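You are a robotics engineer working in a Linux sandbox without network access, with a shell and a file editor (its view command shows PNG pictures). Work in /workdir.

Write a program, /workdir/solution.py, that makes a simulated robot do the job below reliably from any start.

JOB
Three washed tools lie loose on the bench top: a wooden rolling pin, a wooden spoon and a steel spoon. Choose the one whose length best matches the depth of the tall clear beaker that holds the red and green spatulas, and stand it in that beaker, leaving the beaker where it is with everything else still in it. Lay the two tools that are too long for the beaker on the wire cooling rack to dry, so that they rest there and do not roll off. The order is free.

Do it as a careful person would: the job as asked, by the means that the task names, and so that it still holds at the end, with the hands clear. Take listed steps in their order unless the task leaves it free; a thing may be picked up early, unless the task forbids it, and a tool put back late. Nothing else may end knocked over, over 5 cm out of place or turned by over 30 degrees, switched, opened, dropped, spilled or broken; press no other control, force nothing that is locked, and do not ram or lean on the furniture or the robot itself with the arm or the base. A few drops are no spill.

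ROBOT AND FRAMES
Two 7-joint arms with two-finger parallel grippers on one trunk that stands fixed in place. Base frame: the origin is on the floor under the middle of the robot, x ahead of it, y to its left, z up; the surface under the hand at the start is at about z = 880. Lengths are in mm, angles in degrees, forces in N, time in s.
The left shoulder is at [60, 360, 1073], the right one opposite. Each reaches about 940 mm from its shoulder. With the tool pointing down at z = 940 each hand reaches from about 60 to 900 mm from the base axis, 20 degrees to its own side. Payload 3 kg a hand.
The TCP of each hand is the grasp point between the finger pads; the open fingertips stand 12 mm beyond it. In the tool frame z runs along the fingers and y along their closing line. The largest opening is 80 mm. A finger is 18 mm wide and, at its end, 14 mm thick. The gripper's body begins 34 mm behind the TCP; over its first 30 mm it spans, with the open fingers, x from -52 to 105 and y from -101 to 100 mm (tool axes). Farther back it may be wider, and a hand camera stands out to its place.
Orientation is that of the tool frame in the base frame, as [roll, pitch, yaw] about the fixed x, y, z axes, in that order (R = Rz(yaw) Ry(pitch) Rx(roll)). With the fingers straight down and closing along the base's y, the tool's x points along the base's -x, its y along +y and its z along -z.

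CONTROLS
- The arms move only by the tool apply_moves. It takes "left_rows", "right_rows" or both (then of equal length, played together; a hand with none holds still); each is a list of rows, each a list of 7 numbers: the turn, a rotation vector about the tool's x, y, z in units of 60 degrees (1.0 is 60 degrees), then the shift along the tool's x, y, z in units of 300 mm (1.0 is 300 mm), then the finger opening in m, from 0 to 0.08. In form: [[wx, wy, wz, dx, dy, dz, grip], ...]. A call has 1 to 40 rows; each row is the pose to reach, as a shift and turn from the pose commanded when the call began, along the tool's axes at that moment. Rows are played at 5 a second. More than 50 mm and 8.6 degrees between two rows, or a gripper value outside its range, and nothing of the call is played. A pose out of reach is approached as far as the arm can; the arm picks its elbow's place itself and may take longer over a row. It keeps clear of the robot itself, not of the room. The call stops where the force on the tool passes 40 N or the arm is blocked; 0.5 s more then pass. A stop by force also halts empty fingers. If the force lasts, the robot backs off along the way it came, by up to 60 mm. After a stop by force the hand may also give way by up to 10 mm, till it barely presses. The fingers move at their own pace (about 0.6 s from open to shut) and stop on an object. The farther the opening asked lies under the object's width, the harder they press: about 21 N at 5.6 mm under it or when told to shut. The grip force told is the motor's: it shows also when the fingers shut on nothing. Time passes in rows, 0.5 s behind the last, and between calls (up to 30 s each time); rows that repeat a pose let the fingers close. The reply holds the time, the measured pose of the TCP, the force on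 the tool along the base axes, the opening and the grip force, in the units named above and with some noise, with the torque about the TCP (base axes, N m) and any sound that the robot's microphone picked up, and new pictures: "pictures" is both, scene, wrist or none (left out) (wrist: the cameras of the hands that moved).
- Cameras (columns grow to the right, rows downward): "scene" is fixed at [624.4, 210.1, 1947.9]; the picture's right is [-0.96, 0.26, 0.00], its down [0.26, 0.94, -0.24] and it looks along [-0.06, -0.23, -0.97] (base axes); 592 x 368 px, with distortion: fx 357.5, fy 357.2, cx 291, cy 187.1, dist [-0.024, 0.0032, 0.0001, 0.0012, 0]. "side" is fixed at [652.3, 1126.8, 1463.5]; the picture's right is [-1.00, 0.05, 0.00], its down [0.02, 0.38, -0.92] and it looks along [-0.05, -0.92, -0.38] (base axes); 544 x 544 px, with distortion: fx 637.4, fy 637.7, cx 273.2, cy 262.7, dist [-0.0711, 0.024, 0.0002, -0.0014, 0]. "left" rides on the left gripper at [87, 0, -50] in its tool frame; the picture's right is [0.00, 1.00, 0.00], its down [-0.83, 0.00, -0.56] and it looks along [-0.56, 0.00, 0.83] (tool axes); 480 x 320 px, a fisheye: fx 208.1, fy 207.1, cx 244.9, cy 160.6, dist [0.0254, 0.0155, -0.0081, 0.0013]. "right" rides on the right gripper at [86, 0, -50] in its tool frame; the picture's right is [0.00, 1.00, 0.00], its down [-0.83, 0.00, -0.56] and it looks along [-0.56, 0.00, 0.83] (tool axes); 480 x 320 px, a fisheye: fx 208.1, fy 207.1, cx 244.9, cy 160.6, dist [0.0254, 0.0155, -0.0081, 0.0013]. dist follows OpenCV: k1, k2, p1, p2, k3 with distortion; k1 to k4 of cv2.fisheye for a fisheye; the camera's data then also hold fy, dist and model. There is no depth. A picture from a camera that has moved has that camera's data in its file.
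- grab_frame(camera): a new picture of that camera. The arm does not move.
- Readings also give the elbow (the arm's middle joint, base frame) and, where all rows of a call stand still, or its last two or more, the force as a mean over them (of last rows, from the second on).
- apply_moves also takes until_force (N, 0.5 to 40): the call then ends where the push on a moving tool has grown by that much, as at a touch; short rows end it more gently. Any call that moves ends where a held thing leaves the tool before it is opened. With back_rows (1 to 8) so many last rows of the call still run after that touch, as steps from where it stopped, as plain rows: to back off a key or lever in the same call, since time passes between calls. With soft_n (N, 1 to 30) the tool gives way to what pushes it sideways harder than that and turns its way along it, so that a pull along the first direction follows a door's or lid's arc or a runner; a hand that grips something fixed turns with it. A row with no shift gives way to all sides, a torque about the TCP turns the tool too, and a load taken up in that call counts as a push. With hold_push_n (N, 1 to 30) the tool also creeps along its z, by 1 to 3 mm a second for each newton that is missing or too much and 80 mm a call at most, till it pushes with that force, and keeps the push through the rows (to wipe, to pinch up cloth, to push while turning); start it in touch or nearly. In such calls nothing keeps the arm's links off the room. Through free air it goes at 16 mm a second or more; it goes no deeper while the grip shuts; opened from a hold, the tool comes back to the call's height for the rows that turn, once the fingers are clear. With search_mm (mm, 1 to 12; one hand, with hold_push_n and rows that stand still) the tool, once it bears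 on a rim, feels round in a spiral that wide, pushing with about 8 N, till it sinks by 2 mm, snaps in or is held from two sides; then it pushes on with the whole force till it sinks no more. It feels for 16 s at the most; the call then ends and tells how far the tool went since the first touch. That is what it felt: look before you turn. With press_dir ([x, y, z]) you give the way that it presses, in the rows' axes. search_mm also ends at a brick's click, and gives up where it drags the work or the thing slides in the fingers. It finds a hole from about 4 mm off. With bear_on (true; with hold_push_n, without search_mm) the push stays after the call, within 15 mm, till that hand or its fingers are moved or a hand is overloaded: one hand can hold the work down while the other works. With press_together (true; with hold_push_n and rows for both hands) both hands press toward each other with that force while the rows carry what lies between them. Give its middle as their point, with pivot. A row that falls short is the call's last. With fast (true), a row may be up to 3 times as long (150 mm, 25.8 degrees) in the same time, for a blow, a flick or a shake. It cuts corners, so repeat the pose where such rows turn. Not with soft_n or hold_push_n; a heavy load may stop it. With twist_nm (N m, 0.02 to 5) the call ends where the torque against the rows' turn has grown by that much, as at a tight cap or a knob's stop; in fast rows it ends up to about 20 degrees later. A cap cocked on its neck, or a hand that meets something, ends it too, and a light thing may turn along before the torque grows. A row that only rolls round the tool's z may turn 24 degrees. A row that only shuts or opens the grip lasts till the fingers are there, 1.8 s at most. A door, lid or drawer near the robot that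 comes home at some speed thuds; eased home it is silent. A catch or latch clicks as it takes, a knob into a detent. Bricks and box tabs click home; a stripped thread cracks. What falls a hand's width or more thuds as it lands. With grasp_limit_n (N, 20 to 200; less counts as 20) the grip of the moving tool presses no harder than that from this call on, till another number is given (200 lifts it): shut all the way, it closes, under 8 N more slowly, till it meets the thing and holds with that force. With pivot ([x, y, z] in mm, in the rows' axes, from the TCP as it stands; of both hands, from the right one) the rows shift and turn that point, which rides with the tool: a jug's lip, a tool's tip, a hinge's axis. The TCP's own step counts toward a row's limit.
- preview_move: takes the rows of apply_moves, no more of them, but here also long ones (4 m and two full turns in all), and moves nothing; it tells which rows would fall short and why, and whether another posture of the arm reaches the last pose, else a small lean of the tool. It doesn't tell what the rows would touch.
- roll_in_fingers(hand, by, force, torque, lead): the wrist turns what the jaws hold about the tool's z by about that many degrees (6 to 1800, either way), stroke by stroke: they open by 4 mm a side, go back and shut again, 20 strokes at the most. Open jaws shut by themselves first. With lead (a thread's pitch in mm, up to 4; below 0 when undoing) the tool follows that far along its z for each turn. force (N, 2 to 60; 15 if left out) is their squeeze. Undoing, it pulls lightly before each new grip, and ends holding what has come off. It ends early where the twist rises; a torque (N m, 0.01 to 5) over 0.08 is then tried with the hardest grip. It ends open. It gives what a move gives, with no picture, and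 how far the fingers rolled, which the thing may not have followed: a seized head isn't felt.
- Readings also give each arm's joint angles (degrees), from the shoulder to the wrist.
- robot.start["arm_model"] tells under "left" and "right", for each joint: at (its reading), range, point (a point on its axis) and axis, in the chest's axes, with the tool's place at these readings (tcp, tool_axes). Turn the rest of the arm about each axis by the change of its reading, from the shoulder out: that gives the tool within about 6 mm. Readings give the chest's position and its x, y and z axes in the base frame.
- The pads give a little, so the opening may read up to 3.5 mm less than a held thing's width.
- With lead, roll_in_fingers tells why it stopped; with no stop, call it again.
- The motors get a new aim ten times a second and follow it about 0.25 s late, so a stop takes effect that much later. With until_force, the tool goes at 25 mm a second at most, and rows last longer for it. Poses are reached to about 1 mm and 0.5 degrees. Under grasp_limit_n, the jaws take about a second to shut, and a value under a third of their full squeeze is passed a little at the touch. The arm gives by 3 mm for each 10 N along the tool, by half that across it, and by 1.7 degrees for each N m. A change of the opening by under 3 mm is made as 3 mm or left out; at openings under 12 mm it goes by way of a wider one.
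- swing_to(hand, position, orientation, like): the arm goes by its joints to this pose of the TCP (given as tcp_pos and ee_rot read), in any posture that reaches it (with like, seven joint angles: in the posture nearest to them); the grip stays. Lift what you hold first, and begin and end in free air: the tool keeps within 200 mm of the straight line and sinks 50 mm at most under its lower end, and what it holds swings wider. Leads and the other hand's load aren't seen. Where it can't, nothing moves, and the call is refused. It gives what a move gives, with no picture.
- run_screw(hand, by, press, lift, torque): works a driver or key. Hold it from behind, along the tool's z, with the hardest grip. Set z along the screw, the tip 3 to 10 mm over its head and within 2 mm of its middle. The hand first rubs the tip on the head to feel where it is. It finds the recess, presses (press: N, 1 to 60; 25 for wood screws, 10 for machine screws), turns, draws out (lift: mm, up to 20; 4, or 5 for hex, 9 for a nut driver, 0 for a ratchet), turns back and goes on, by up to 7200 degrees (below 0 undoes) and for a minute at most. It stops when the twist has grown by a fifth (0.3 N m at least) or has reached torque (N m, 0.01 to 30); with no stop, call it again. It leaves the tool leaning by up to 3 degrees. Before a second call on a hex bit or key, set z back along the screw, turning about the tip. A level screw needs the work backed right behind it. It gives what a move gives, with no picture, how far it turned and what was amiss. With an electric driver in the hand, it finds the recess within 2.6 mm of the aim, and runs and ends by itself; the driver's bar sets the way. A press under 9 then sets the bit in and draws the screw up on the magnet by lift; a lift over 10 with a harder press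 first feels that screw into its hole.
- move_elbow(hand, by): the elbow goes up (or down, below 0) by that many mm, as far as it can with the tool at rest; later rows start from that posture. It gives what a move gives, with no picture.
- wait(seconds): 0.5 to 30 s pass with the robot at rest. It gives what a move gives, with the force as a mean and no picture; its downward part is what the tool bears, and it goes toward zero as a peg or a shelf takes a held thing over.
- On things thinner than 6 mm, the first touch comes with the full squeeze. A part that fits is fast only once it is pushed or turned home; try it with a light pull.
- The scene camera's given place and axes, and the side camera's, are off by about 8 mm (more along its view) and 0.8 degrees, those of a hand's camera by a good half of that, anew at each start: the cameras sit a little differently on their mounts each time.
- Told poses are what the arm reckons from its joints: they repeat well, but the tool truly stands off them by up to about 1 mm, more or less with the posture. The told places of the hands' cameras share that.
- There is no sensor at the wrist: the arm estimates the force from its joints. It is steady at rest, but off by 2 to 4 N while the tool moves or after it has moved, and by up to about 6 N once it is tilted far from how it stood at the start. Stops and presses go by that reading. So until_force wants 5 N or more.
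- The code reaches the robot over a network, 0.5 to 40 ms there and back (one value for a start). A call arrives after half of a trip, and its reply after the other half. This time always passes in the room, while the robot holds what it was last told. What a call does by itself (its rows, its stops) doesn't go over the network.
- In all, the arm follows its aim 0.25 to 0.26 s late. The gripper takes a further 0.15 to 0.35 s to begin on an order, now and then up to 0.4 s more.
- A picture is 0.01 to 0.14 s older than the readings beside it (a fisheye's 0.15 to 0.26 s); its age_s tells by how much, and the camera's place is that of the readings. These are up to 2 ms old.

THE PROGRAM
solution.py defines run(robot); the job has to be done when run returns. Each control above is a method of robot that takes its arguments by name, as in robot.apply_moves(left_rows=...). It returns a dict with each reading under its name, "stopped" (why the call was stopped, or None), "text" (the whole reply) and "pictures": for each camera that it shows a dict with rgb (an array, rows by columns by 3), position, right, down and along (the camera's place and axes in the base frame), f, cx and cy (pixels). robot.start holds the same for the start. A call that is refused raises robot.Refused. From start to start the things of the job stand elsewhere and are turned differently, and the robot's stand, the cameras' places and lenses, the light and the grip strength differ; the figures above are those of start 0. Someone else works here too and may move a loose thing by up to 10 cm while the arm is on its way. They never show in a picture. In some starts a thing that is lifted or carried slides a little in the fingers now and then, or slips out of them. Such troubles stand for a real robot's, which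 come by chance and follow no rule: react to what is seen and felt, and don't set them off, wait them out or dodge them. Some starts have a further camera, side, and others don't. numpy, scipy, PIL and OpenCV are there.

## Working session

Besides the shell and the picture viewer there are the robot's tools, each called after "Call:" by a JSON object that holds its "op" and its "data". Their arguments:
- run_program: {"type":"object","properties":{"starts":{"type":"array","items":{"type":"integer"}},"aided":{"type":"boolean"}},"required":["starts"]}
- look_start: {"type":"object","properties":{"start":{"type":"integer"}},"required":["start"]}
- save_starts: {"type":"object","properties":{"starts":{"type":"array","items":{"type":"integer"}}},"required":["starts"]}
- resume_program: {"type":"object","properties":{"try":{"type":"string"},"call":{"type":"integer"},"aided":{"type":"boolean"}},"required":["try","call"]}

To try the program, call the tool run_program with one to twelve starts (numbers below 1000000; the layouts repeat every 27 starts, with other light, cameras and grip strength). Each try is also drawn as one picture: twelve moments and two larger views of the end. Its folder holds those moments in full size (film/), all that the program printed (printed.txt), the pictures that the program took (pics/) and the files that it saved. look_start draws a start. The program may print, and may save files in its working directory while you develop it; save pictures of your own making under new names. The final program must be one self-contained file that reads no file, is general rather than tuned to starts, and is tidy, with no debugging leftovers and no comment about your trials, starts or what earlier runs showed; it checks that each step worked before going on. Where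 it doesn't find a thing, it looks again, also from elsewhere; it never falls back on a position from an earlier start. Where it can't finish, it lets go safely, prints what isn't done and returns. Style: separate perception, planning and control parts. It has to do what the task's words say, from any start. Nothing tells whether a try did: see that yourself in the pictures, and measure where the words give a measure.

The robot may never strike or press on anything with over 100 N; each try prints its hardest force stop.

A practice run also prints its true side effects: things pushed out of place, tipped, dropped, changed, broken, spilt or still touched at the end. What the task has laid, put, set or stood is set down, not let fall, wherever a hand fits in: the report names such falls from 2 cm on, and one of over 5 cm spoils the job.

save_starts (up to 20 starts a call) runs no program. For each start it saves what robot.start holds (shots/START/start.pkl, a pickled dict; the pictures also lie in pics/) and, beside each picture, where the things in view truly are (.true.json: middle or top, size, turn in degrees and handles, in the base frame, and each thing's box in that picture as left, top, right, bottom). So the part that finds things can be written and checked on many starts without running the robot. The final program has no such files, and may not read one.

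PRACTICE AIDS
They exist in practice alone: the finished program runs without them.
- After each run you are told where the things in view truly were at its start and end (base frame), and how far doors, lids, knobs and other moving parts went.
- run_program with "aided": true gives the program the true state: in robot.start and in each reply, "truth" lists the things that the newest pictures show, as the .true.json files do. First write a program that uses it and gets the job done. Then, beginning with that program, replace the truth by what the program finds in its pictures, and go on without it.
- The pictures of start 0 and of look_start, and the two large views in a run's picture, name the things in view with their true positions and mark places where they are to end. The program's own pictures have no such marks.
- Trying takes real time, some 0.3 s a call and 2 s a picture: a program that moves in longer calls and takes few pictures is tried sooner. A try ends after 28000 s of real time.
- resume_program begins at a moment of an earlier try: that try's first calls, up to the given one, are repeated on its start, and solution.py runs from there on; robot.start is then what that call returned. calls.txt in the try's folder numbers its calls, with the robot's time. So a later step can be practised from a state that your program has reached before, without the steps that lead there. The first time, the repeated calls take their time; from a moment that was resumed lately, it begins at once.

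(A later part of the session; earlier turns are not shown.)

Call:
{"op": "run_program", "data": {"starts": [100,101,102,103,104,105,106,107,108,109,110,111], "aided": false}}

```text
start 100: the program ran to its end; ended at 287 s after 180 calls; force stops 0; side effects: none; picture: runs/024_start100/film.png
truly, at the start (base frame, mm): spoon middle [287.0, -28.0, 889.0], turned 54.0 degrees; beaker top [890.0, 353.0, 884.0], turned -90.0 degrees; rolling pin middle [366.0, -288.0, 908.0], turned -179.0 degrees; rack top [850.0, -112.0, 898.0], turned 93.0 degrees; wooden spoon middle [472.0, -5.0, 888.0], turned 104.0 degrees; raw croissant middle [476.0, 264.0, 907.0]; raw croissant middle [573.0, 371.0, 908.0]; raw croissant middle [410.0, 395.0, 909.0]; raw croissant middle [686.0, 248.0, 908.0]; large baking tray middle [486.0, 389.0, 893.0], turned 1.0 degrees; stiff baking liner middle [486.0, 389.0, 882.0], turned 1.0 degrees; raw croissant middle [503.0, 510.0, 907.0]; raw croissant middle [664.0, 514.0, 911.0]; cooling rack middle [850.0, -112.0, 889.0], turned 93.0 degrees
truly, at the end (base frame, mm): spoon middle [866.0, 354.0, 975.0], turned -35.0 degrees; beaker top [890.0, 353.0, 884.0], turned -90.0 degrees; rolling pin middle [856.0, -110.0, 926.0], turned -88.0 degrees; rack top [850.0, -112.0, 898.0], turned 93.0 degrees; wooden spoon middle [764.0, -113.0, 906.0], turned 93.0 degrees; raw croissant middle [573.0, 371.0, 908.0]; cooling rack middle [850.0, -112.0, 889.0], turned 93.0 degrees; raw croissant middle [503.0, 510.0, 907.0]; large baking tray middle [486.0, 389.0, 893.0], turned 1.0 degrees; raw croissant middle [476.0, 264.0, 907.0]; raw croissant middle [410.0, 395.0, 909.0]; stiff baking liner middle [486.0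, 389.0, 882.0], turned 1.0 degrees; raw croissant middle [664.0, 514.0, 911.0]; raw croissant middle [686.0, 248.0, 908.0]; spatula middle [866.0, 385.0, 1008.0], turned -60.0 degrees
truly, parts that move: oven temperature dial turns from 0 (shut) to 260 (open) degrees: 0 at the start, 0 to 0 on the way, 0 at the end

start 101: the program ran to its end; ended at 252 s after 156 calls; force stops 0; side effects: none; picture: runs/024_start101/film.png
truly, at the start (base frame, mm): spoon middle [450.0, 155.0, 889.0], turned -90.0 degrees; beaker top [890.0, 453.0, 884.0], turned -90.0 degrees; rolling pin middle [595.0, -242.0, 908.0], turned -178.0 degrees; rack top [723.0, -20.0, 898.0], turned 176.0 degrees; wooden spoon middle [291.0, -41.0, 888.0], turned -124.0 degrees; raw croissant middle [476.0, 364.0, 907.0]; raw croissant middle [573.0, 471.0, 908.0]; raw croissant middle [686.0, 348.0, 908.0]; large baking tray middle [487.0, 489.0, 893.0], turned 1.0 degrees; stiff baking liner middle [487.0, 489.0, 882.0], turned 1.0 degrees; raw croissant middle [410.0, 494.0, 909.0]; cooling rack middle [723.0, -20.0, 889.0], turned 176.0 degrees; raw croissant middle [503.0, 610.0, 907.0]; spatula middle [866.0, 485.0, 1008.0], turned -60.0 degrees; raw croissant middle [665.0, 614.0, 911.0]; spatula middle [911.0, 420.0, 1008.0], turned 122.0 degrees
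truly, at the end (base frame, mm): spoon middle [867.0, 453.0, 975.0], turned -34.0 degrees; beaker top [890.0, 453.0, 884.0], turned -90.0 degrees; rolling pin middle [719.0, -12.0, 925.0], turned 176.0 degrees; rack top [723.0, -20.0, 898.0], turned 176.0 degrees; wooden spoon middle [710.0, -113.0, 906.0], turned 176.0 degrees; cooling rack middle [723.0, -20.0, 889.0], turned 176.0 degrees; raw croissant middle [573.0, 471.0, 908.0]; raw croissant middle [476.0, 364.0, 907.0]; raw croissant middle [503.0, 610.0, 907.0]; large baking tray middle [487.0, 489.0, 893.0], turned 1.0 degrees; raw croissant middle [410.0, 494.0, 909.0]; stiff baking liner middle [487.0, 489.0, 882.0], turned 1.0 degrees; raw croissant middle [665.0, 614.0, 911.0]; raw croissant middle [686.0, 348.0, 908.0]; spatula middle [866.0, 485.0, 1008.0], turned -60.0 degrees

start 102: the program ran to its end; ended at 237 s after 142 calls; force stops 0; side effects: none; picture: runs/024_start102/film.png
truly, at the start (base frame, mm): spoon middle [449.0, -54.0, 889.0], turned -118.0 degrees; beaker top [890.0, 253.0, 884.0], turned -90.0 degrees; rolling pin middle [462.0, -392.0, 908.0], turned 85.0 degrees; rack top [794.0, -233.0, 898.0], turned 110.0 degrees; wooden spoon middle [284.0, -163.0, 888.0], turned -102.0 degrees; raw croissant middle [476.0, 164.0, 907.0]; raw croissant middle [410.0, 294.0, 909.0]; cooling rack middle [794.0, -233.0, 889.0], turned 110.0 degrees; large baking tray middle [487.0, 289.0, 893.0], turned 1.0 degrees; stiff baking liner middle [487.0, 289.0, 882.0], turned 1.0 degrees; raw croissant middle [573.0, 271.0, 908.0]; raw croissant middle [686.0, 148.0, 908.0]
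truly, at the end (base frame, mm): spoon middle [867.0, 250.0, 975.0], turned -21.0 degrees; beaker top [890.0, 253.0, 884.0], turned -90.0 degrees; rolling pin middle [800.0, -225.0, 926.0], turned 110.0 degrees; rack top [793.0, -234.0, 898.0], turned 110.0 degrees; wooden spoon middle [709.0, -260.0, 906.0], turned -71.0 degrees; cooling rack middle [793.0, -234.0, 889.0], turned 110.0 degrees; raw croissant middle [573.0, 271.0, 908.0]; raw croissant middle [503.0, 410.0, 907.0]; large baking tray middle [487.0, 289.0, 893.0], turned 1.0 degrees; raw croissant middle [476.0, 164.0, 907.0]; raw croissant middle [410.0, 294.0, 909.0]; stiff baking liner middle [487.0, 289.0, 882.0], turned 1.0 degrees; raw croissant middle [665.0, 414.0, 911.0]; raw croissant middle [686.0, 148.0, 908.0]; spatula middle [866.0, 285.0, 1008.0], turned -60.0 degrees
truly, parts that move: oven temperature dial turns from 0 (shut) to 260 (open) degrees: 0 at the start, 0 to 0 on the way, 0 at the end

start 103: the program ran to its end; ended at 306 s after 203 calls; force stops 0; side effects: none; picture: runs/024_start103/film.png
truly, at the start (base frame, mm): spoon middle [550.0, -33.0, 889.0], turned 16.0 degrees; beaker top [890.0, 253.0, 884.0], turned -90.0 degrees; rolling pin middle [545.0, -372.0, 908.0], turned 90.0 degrees; rack top [726.0, -298.0, 898.0], turned -88.0 degrees; wooden spoon middle [370.0, -164.0, 888.0], turned 83.0 degrees; raw croissant middle [476.0, 164.0, 907.0]; raw croissant middle [573.0, 271.0, 908.0]; raw croissant middle [686.0, 148.0, 908.0]; large baking tray middle [486.0, 289.0, 893.0], turned 1.0 degrees; raw croissant middle [410.0, 295.0, 909.0]; stiff baking liner middle [486.0, 289.0, 882.0], turned 1.0 degrees; cooling rack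 middle [726.0, -298.0, 889.0], turned -88.0 degrees; raw croissant middle [503.0, 410.0, 907.0]; raw croissant middle [664.0, 414.0, 911.0]; spatula middle [866.0, 285.0, 1008.0], turned -60.0 degrees; spatula middle [911.0, 220.0, 1008.0], turned 122.0 degrees
truly, at the end (base frame, mm): spoon middle [866.0, 253.0, 975.0], turned -34.0 degrees; beaker top [890.0, 253.0, 884.0], turned -90.0 degrees; rolling pin middle [735.0, -296.0, 926.0], turned 92.0 degrees; rack top [726.0, -298.0, 898.0], turned -88.0 degrees; wooden spoon middle [640.0, -298.0, 906.0], turned 92.0 degrees; cooling rack middle [726.0, -298.0, 889.0], turned -88.0 degrees; raw croissant middle [573.0, 271.0, 908.0]; raw croissant middle [503.0, 410.0, 907.0]; raw croissant middle [476.0, 164.0, 907.0]; large baking tray middle [486.0, 289.0, 893.0], turned 1.0 degrees; raw croissant middle [410.0, 295.0, 909.0]; stiff baking liner middle [486.0, 289.0, 882.0], turned 1.0 degrees; raw croissant middle [664.0, 414.0, 911.0]; raw croissant middle [686.0, 148.0, 908.0]; spatula middle [866.0, 285.0, 1008.0], turned -60.0 degrees

start 104: the program ran to its end; ended at 516 s after 265 calls; force stops 0; side effects: none; picture: runs/024_start104/film.png
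truly, at the start (base frame, mm): spoon middle [500.0, 5.0, 889.0], turned -90.0 degrees; beaker top [940.0, 303.0, 884.0], turned -90.0 degrees; rolling pin middle [312.0, -296.0, 908.0], turned -88.0 degrees; rack top [794.0, -115.0, 898.0], turned 155.0 degrees; wooden spoon middle [450.0, -62.0, 888.0], turned -90.0 degrees; raw croissant middle [526.0, 214.0, 907.0]; raw croissant middle [623.0, 321.0, 908.0]; raw croissant middle [460.0, 345.0, 909.0]; large baking tray middle [536.0, 339.0, 893.0], turned 1.0 degrees; stiff baking liner middle [536.0, 339.0, 882.0], turned 1.0 degrees; raw croissant middle [736.0, 198.0, 908.0]; raw croissant middle [553.0, 460.0, 907.0]; raw croissant middle [714.0, 464.0, 911.0]; raw croissant middle [341.0, 488.0, 908.0]; spatula middle [916.0, 335.0, 1008.0], turned -60.0 degrees; cooling rack middle [794.0, -115.0, 889.0], turned 155.0 degrees
truly, at the end (base frame, mm): spoon middle [919.0, 285.0, 977.0], turned 32.0 degrees; beaker top [940.0, 303.0, 884.0], turned -90.0 degrees; rolling pin middle [792.0, -107.0, 926.0], turned -25.0 degrees; rack top [794.0, -115.0, 898.0], turned 155.0 degrees; wooden spoon middle [753.0, -184.0, 906.0], turned -26.0 degrees; cooling rack middle [794.0, -115.0, 889.0], turned 155.0 degrees; raw croissant middle [623.0, 321.0, 908.0]; raw croissant middle [460.0, 345.0, 909.0]; raw croissant middle [526.0, 214.0, 907.0]; raw croissant middle [553.0, 460.0, 907.0]; large baking tray middle [536.0, 339.0, 893.0], turned 1.0 degrees; stiff baking liner middle [536.0, 339.0, 882.0], turned 1.0 degrees; raw croissant middle [714.0, 464.0, 911.0]; raw croissant middle [736.0, 198.0, 908.0]
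truly, parts that move: oven temperature dial turns from 0 (shut) to 260 (open) degrees: 0 at the start, 0 to 0 on the way, 0 at the end
Setback: stopped (right hand): the held thing left the tool; the commanded pose is now the measured one
Setback: stopped (right hand): the held thing left the tool; the commanded pose is now the measured one
Setback: stopped (right hand): the held thing left the tool; the commanded pose is now the measured one

start 105: the program ran to its end; ended at 238 s after 143 calls; force stops 0; side effects: none; picture: runs/024_start105/film.png
truly, at the start (base frame, mm): spoon middle [575.0, -135.0, 889.0], turned -92.0 degrees; beaker top [890.0, 253.0, 884.0], turned -90.0 degrees; rolling pin middle [523.0, -454.0, 908.0], turned 168.0 degrees; rack top [790.0, -170.0, 898.0], turned -90.0 degrees; wooden spoon middle [315.0, -141.0, 888.0], turned 122.0 degrees; raw croissant middle [476.0, 164.0, 907.0]; raw croissant middle [410.0, 294.0, 909.0]; large baking tray middle [487.0, 289.0, 893.0], turned 1.0 degrees; stiff baking liner middle [487.0, 289.0, 882.0], turned 1.0 degrees; raw croissant middle [573.0, 271.0, 908.0]; raw croissant middle [686.0, 148.0, 908.0]
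truly, at the end (base frame, mm): spoon middle [867.0, 254.0, 975.0], turned -36.0 degrees; beaker top [890.0, 253.0, 884.0], turned -90.0 degrees; rolling pin middle [795.0, -163.0, 926.0], turned -89.0 degrees; rack top [790.0, -170.0, 898.0], turned -90.0 degrees; wooden spoon middle [696.0, -159.0, 906.0], turned 90.0 degrees; cooling rack middle [790.0, -170.0, 889.0], turned -90.0 degrees; raw croissant middle [573.0, 271.0, 908.0]; raw croissant middle [476.0, 164.0, 907.0]; raw croissant middle [503.0, 410.0, 907.0]; large baking tray middle [487.0, 289.0, 893.0], turned 1.0 degrees; raw croissant middle [410.0, 294.0, 909.0]; stiff baking liner middle [487.0, 289.0, 882.0], turned 1.0 degrees; raw croissant middle [665.0, 414.0, 911.0]; raw croissant middle [686.0, 148.0, 908.0]; spatula middle [866.0, 285.0, 1008.0], turned -60.0 degrees
truly, parts that move: oven temperature dial turns from 0 (shut) to 260 (open) degrees: 0 at the start, 0 to 0 on the way, 0 at the end

start 106: the program ran to its end; ended at 341 s after 212 calls; force stops 0; side effects: none; picture: runs/024_start106/film.png
truly, at the start (base frame, mm): spoon middle [443.0, 50.0, 889.0], turned -11.0 degrees; beaker top [940.0, 303.0, 884.0], turned -90.0 degrees; rolling pin middle [317.0, -252.0, 908.0], turned -105.0 degrees; rack top [840.0, -120.0, 898.0], turned -90.0 degrees; wooden spoon middle [629.0, -191.0, 888.0], turned -107.0 degrees; raw croissant middle [526.0, 214.0, 907.0]; raw croissant middle [460.0, 345.0, 909.0]; raw croissant middle [623.0, 321.0, 908.0]; large baking tray middle [536.0, 339.0, 893.0], turned 1.0 degrees; stiff baking liner middle [536.0, 339.0, 882.0], turned 1.0 degrees; raw croissant middle [736.0, 198.0, 908.0]; raw croissant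 middle [553.0, 460.0, 907.0]; cooling rack middle [840.0, -120.0, 889.0], turned -90.0 degrees
truly, at the end (base frame, mm): spoon middle [917.0, 303.0, 975.0], turned -30.0 degrees; beaker top [940.0, 303.0, 884.0], turned -90.0 degrees; rolling pin middle [857.0, -120.0, 926.0], turned -90.0 degrees; rack top [840.0, -120.0, 898.0], turned -90.0 degrees; wooden spoon middle [759.0, -120.0, 906.0], turned -90.0 degrees; raw croissant middle [623.0, 321.0, 908.0]; cooling rack middle [840.0, -120.0, 889.0], turned -90.0 degrees; raw croissant middle [460.0, 345.0, 909.0]; raw croissant middle [526.0, 214.0, 907.0]; large baking tray middle [536.0, 339.0, 893.0], turned 1.0 degrees; raw croissant middle [553.0, 460.0, 907.0]; stiff baking liner middle [536.0, 339.0, 882.0], turned 1.0 degrees; raw croissant middle [714.0, 464.0, 911.0]; raw croissant middle [736.0, 198.0, 908.0]
truly, parts that move: oven temperature dial turns from 0 (shut) to 260 (open) degrees: 0 at the start, 0 to 0 on the way, 0 at the end
Setback: the steel spoon is not where it seemed to be

start 107: the program ran to its end; ended at 295 s after 168 calls; force stops 0; side effects: none; picture: runs/024_start107/film.png
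truly, at the start (base frame, mm): spoon middle [542.0, -74.0, 889.0], turned -88.0 degrees; beaker top [890.0, 253.0, 884.0], turned -90.0 degrees; rolling pin middle [455.0, -353.0, 908.0], turned -90.0 degrees; rack top [821.0, -244.0, 898.0], turned 93.0 degrees; wooden spoon middle [367.0, -311.0, 888.0], turned -93.0 degrees; raw croissant middle [476.0, 164.0, 907.0]; raw croissant middle [410.0, 294.0, 909.0]; large baking tray middle [487.0, 289.0, 893.0], turned 1.0 degrees; stiff baking liner middle [487.0, 289.0, 882.0], turned 1.0 degrees; raw croissant middle [573.0, 271.0, 908.0]; raw croissant middle [686.0, 148.0, 908.0]
truly, at the end (base frame, mm): spoon middle [870.0, 234.0, 977.0], turned 37.0 degrees; beaker top [890.0, 253.0, 884.0], turned -90.0 degrees; rolling pin middle [820.0, -236.0, 926.0], turned -86.0 degrees; rack top [821.0, -244.0, 898.0], turned 93.0 degrees; wooden spoon middle [724.0, -250.0, 906.0], turned 94.0 degrees; raw croissant middle [573.0, 271.0, 908.0]; raw croissant middle [476.0, 164.0, 907.0]; raw croissant middle [503.0, 410.0, 907.0]; large baking tray middle [487.0, 289.0, 893.0], turned 1.0 degrees; raw croissant middle [410.0, 294.0, 909.0]; stiff baking liner middle [487.0, 289.0, 882.0], turned 1.0 degrees; raw croissant middle [665.0, 414.0, 911.0]; raw croissant middle [686.0, 148.0, 908.0]; cooling rack middle [821.0, -244.0, 889.0], turned 93.0 degrees; spatula middle [866.0, 285.0, 1008.0], turned -59.0 degrees
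Setback: the rolling pin no longer sat well in the fingers

start 108: the program ran to its end; ended at 361 s after 237 calls; force stops 0; side effects: none; picture: runs/024_start108/film.png
truly, at the start (base frame, mm): spoon middle [450.0, -45.0, 889.0], turned -90.0 degrees; beaker top [890.0, 253.0, 884.0], turned -90.0 degrees; rolling pin middle [492.0, -436.0, 908.0], turned -9.0 degrees; rack top [739.0, -159.0, 898.0], turned -20.0 degrees; wooden spoon middle [343.0, -118.0, 888.0], turned -98.0 degrees; raw croissant middle [476.0, 164.0, 907.0]; raw croissant middle [410.0, 294.0, 909.0]; large baking tray middle [487.0, 289.0, 893.0], turned 1.0 degrees; stiff baking liner middle [487.0, 289.0, 882.0], turned 1.0 degrees; raw croissant middle [573.0, 271.0, 908.0]; raw croissant middle [686.0, 148.0, 908.0]; raw croissant middle [503.0, 410.0, 907.0]; cooling rack middle [739.0, -159.0, 889.0], turned -20.0 degrees; raw croissant middle [292.0, 438.0, 908.0]
truly, at the end (base frame, mm): spoon middle [866.0, 253.0, 975.0], turned -38.0 degrees; beaker top [890.0, 253.0, 884.0], turned -90.0 degrees; rolling pin middle [743.0, -151.0, 926.0], turned -20.0 degrees; rack top [739.0, -159.0, 898.0], turned -20.0 degrees; wooden spoon middle [704.0, -241.0, 906.0], turned 160.0 degrees; cooling rack middle [739.0, -159.0, 889.0], turned -20.0 degrees; raw croissant middle [573.0, 271.0, 908.0]; raw croissant middle [476.0, 164.0, 907.0]; raw croissant middle [503.0, 410.0, 907.0]; large baking tray middle [487.0, 289.0, 893.0], turned 1.0 degrees; raw croissant middle [410.0, 294.0, 909.0]; stiff baking liner middle [487.0, 289.0, 882.0], turned 1.0 degrees; raw croissant middle [665.0, 414.0, 911.0]; raw croissant middle [686.0, 148.0, 908.0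]; spatula middle [866.0, 285.0, 1008.0], turned -60.0 degrees
truly, parts that move: oven temperature dial turns from 0 (shut) to 260 (open) degrees: 0 at the start, 0 to 0 on the way, 0 at the end
Setback: stopped in row 6 (right hand): the held thing left the tool; the commanded pose is now the measured one
Setback: stopped in row 3 (right hand): the held thing left the tool; the commanded pose is now the measured one
Setback: stopped in row 16 (right hand): the held thing left the tool; the commanded pose is now the measured one

start 109: the program ran to its end; ended at 299 s after 182 calls; force stops 0; side effects: none; picture: runs/024_start109/film.png
truly, at the start (base frame, mm): spoon middle [340.0, -125.0, 889.0], turned 91.0 degrees; beaker top [890.0, 203.0, 884.0], turned -90.0 degrees; rolling pin middle [415.0, -410.0, 908.0], turned 6.0 degrees; rack top [790.0, -220.0, 898.0], turned -90.0 degrees; wooden spoon middle [388.0, -288.0, 888.0], turned 177.0 degrees; raw croissant middle [686.0, 98.0, 908.0]; raw croissant middle [573.0, 221.0, 908.0]; raw croissant middle [476.0, 114.0, 907.0]; large baking tray middle [486.0, 239.0, 893.0], turned 1.0 degrees; spatula middle [866.0, 235.0, 1008.0], turned -60.0 degrees; stiff baking liner middle [486.0, 239.0, 882.0], turned 1.0 degrees; spatula middle [911.0, 170.0, 1008.0], turned 122.0 degrees; raw croissant middle [410.0, 245.0, 909.0]; tool beaker middle [890.0, 203.0, 966.0], turned -90.0 degrees; raw croissant middle [664.0, 364.0, 911.0]; bowl scraper middle [891.0, 202.0, 938.0], turned 32.0 degrees
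truly, at the end (base frame, mm): spoon middle [867.0, 183.0, 977.0], turned 34.0 degrees; beaker top [890.0, 203.0, 884.0], turned -90.0 degrees; rolling pin middle [800.0, -220.0, 926.0], turned 90.0 degrees; rack top [790.0, -220.0, 898.0], turned -90.0 degrees; wooden spoon middle [700.0, -221.0, 906.0], turned -90.0 degrees; cooling rack middle [790.0, -220.0, 889.0], turned -90.0 degrees; raw croissant middle [573.0, 221.0, 908.0]; raw croissant middle [503.0, 360.0, 907.0]; large baking tray middle [486.0, 239.0, 893.0], turned 1.0 degrees; raw croissant middle [410.0, 245.0, 909.0]; raw croissant middle [476.0, 114.0, 907.0]; stiff baking liner middle [486.0, 239.0, 882.0], turned 1.0 degrees; raw croissant middle [664.0, 364.0, 911.0]; raw croissant middle [686.0, 98.0, 908.0]; spatula middle [866.0, 235.0, 1008.0], turned -60.0 degrees
truly, parts that move: oven temperature dial turns from 0 (shut) to 260 (open) degrees: 0 at the start, 0 to 0 on the way, 0 at the end

start 110: the program ran to its end; ended at 495 s after 268 calls; force stops 0; side effects: none; picture: runs/024_start110/film.png
truly, at the start (base frame, mm): spoon middle [395.0, -13.0, 889.0], turned 14.0 degrees; beaker top [890.0, 303.0, 884.0], turned -90.0 degrees; rolling pin middle [455.0, -303.0, 908.0], turned -90.0 degrees; rack top [759.0, -143.0, 898.0], turned 107.0 degrees; wooden spoon middle [284.0, -257.0, 888.0], turned -129.0 degrees; raw croissant middle [686.0, 198.0, 908.0]; raw croissant middle [476.0, 214.0, 907.0]; raw croissant middle [573.0, 321.0, 908.0]; large baking tray middle [486.0, 339.0, 893.0], turned 1.0 degrees; stiff baking liner middle [486.0, 339.0, 882.0], turned 1.0 degrees; raw croissant middle [410.0, 345.0, 909.0]; spatula middle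 [866.0, 335.0, 1008.0], turned -60.0 degrees; spatula middle [911.0, 270.0, 1008.0], turned 122.0 degrees; tool beaker middle [890.0, 303.0, 966.0], turned -90.0 degrees; bowl scraper middle [891.0, 302.0, 938.0], turned 32.0 degrees; raw croissant middle [503.0, 460.0, 907.0]
truly, at the end (base frame, mm): spoon middle [867.0, 305.0, 975.0], turned -42.0 degrees; beaker top [890.0, 303.0, 884.0], turned -90.0 degrees; rolling pin middle [769.0, -136.0, 926.0], turned -73.0 degrees; rack top [759.0, -143.0, 898.0], turned 107.0 degrees; wooden spoon middle [685.0, -157.0, 906.0], turned 107.0 degrees; cooling rack middle [759.0, -143.0, 889.0], turned 107.0 degrees; raw croissant middle [573.0, 321.0, 908.0]; raw croissant middle [503.0, 460.0, 907.0]; raw croissant middle [476.0, 214.0, 907.0]; large baking tray middle [486.0, 339.0, 893.0], turned 1.0 degrees; raw croissant middle [410.0, 345.0, 909.0]; stiff baking liner middle [486.0, 339.0, 882.0], turned 1.0 degrees; raw croissant middle [664.0, 464.0, 911.0]; raw croissant middle [686.0, 198.0, 908.0]; spatula middle [866.0, 335.0, 1008.0], turned -59.0 degrees
truly, parts that move: oven temperature dial turns from 0 (shut) to 260 (open) degrees: 0 at the start, 0 to 0 on the way, 0 at the end
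Setback: stopped in row 4 (right hand): the held thing left the tool; the commanded pose is now the measured one
Setback: stopped in row 9 (right hand): the held thing left the tool; the commanded pose is now the measured one

start 111: the program ran to its end; ended at 252 s after 153 calls; force stops 0; side effects: none; picture: runs/024_start111/film.png
truly, at the start (base frame, mm): spoon middle [450.0, 55.0, 889.0], turned -90.0 degrees; beaker top [890.0, 353.0, 884.0], turned -90.0 degrees; rolling pin middle [455.0, -253.0, 908.0], turned -90.0 degrees; rack top [754.0, -123.0, 898.0], turned -73.0 degrees; wooden spoon middle [400.0, -13.0, 888.0], turned -90.0 degrees; raw croissant middle [573.0, 371.0, 908.0]; raw croissant middle [686.0, 248.0, 908.0]; raw croissant middle [476.0, 264.0, 907.0]; spatula middle [866.0, 385.0, 1008.0], turned -60.0 degrees; large baking tray middle [487.0, 389.0, 893.0], turned 1.0 degrees; stiff baking liner middle [487.0, 389.0, 882.0], turned 1.0 degrees; cooling rack middle [754.0, -123.0, 889.0], turned -73.0 degrees; raw croissant middle [410.0, 394.0, 909.0]; raw croissant middle [665.0, 514.0, 911.0]; spatula middle [911.0, 320.0, 1008.0], turned 122.0 degrees; raw croissant middle [503.0, 510.0, 907.0]
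truly, at the end (base frame, mm): spoon middle [870.0, 333.0, 977.0], turned 39.0 degrees; beaker top [890.0, 353.0, 884.0], turned -90.0 degrees; rolling pin middle [764.0, -119.0, 926.0], turned -72.0 degrees; rack top [754.0, -123.0, 898.0], turned -73.0 degrees; wooden spoon middle [672.0, -149.0, 906.0], turned -72.0 degrees; cooling rack middle [754.0, -123.0, 889.0], turned -73.0 degrees; raw croissant middle [573.0, 371.0, 908.0]; raw croissant middle [476.0, 264.0, 907.0]; raw croissant middle [503.0, 510.0, 907.0]; large baking tray middle [487.0, 389.0, 893.0], turned 1.0 degrees; raw croissant middle [410.0, 394.0, 909.0]; stiff baking liner middle [487.0, 389.0, 882.0], turned 1.0 degrees; raw croissant middle [665.0, 514.0, 911.0]; raw croissant middle [686.0, 248.0, 908.0]; spatula middle [866.0, 385.0, 1008.0], turned -60.0 degrees
truly, parts that move: oven temperature dial turns from 0 (shut) to 260 (open) degrees: 0 at the start, 0 to 0 on the way, 0 at the end
```

View /workdir/runs/024_start104/film.png

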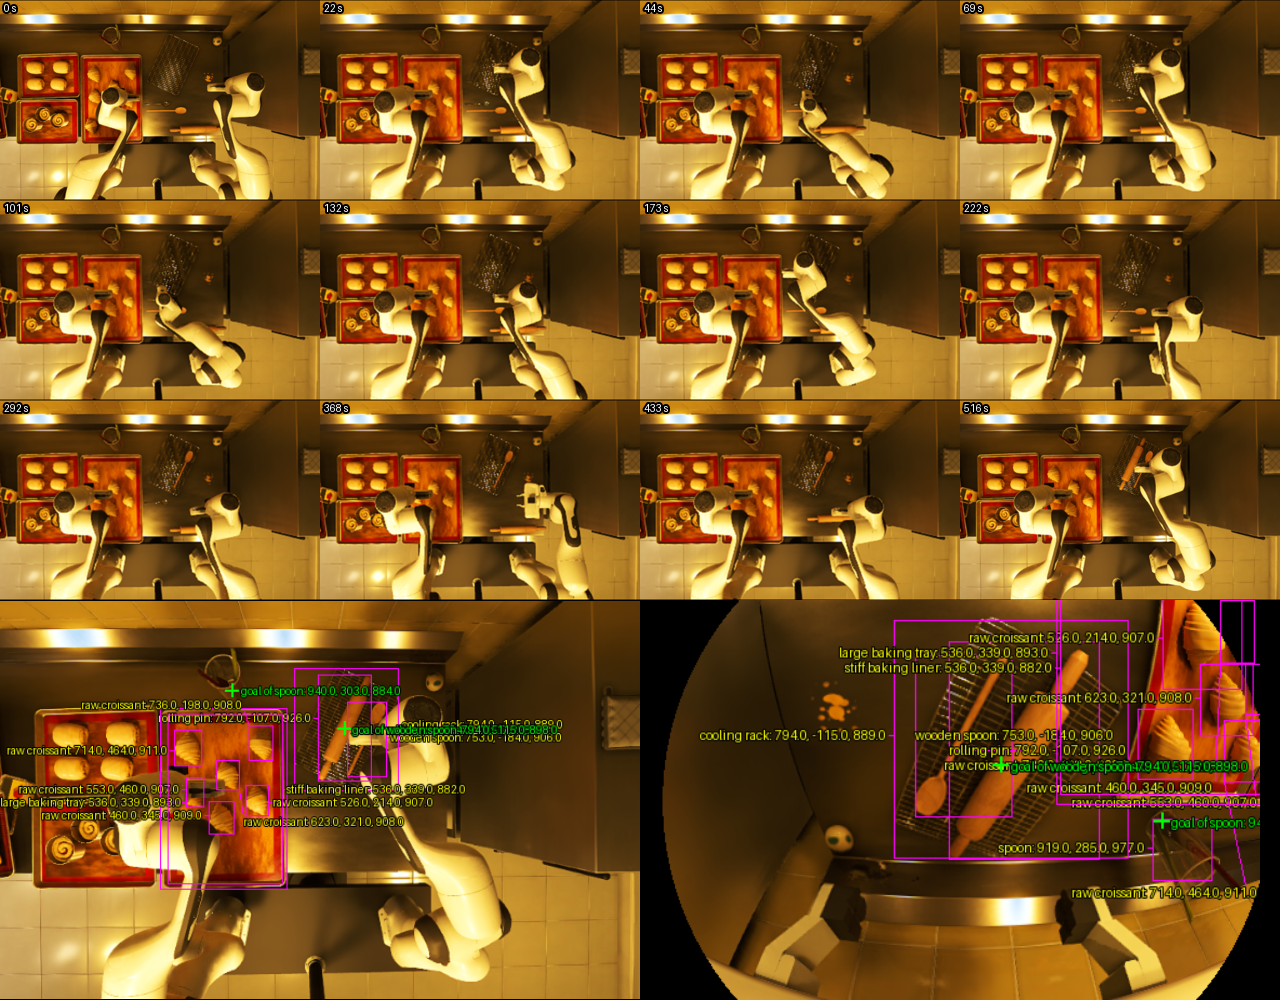

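```bash
cd /workdir; cp solution.py /tmp/solution_024.py; ls runs/024_start104 runs/024_start104/film; md5sum solution.py runs/024_start104/solution.py
```

```text
runs/024_start104:
calls.txt
film
film.png
pics
printed.txt
solution.py

runs/024_start104/film:
00_0s.png
01_22s.png
02_44s.png
03_69s.png
04_101s.png
05_132s.png
06_173s.png
07_222s.png
08_292s.png
09_368s.png
10_433s.png
11_516s.png
661d842356658b2db0c56c68e309cbda  solution.py
661d842356658b2db0c56c68e309cbda  runs/024_start104/solution.py
```

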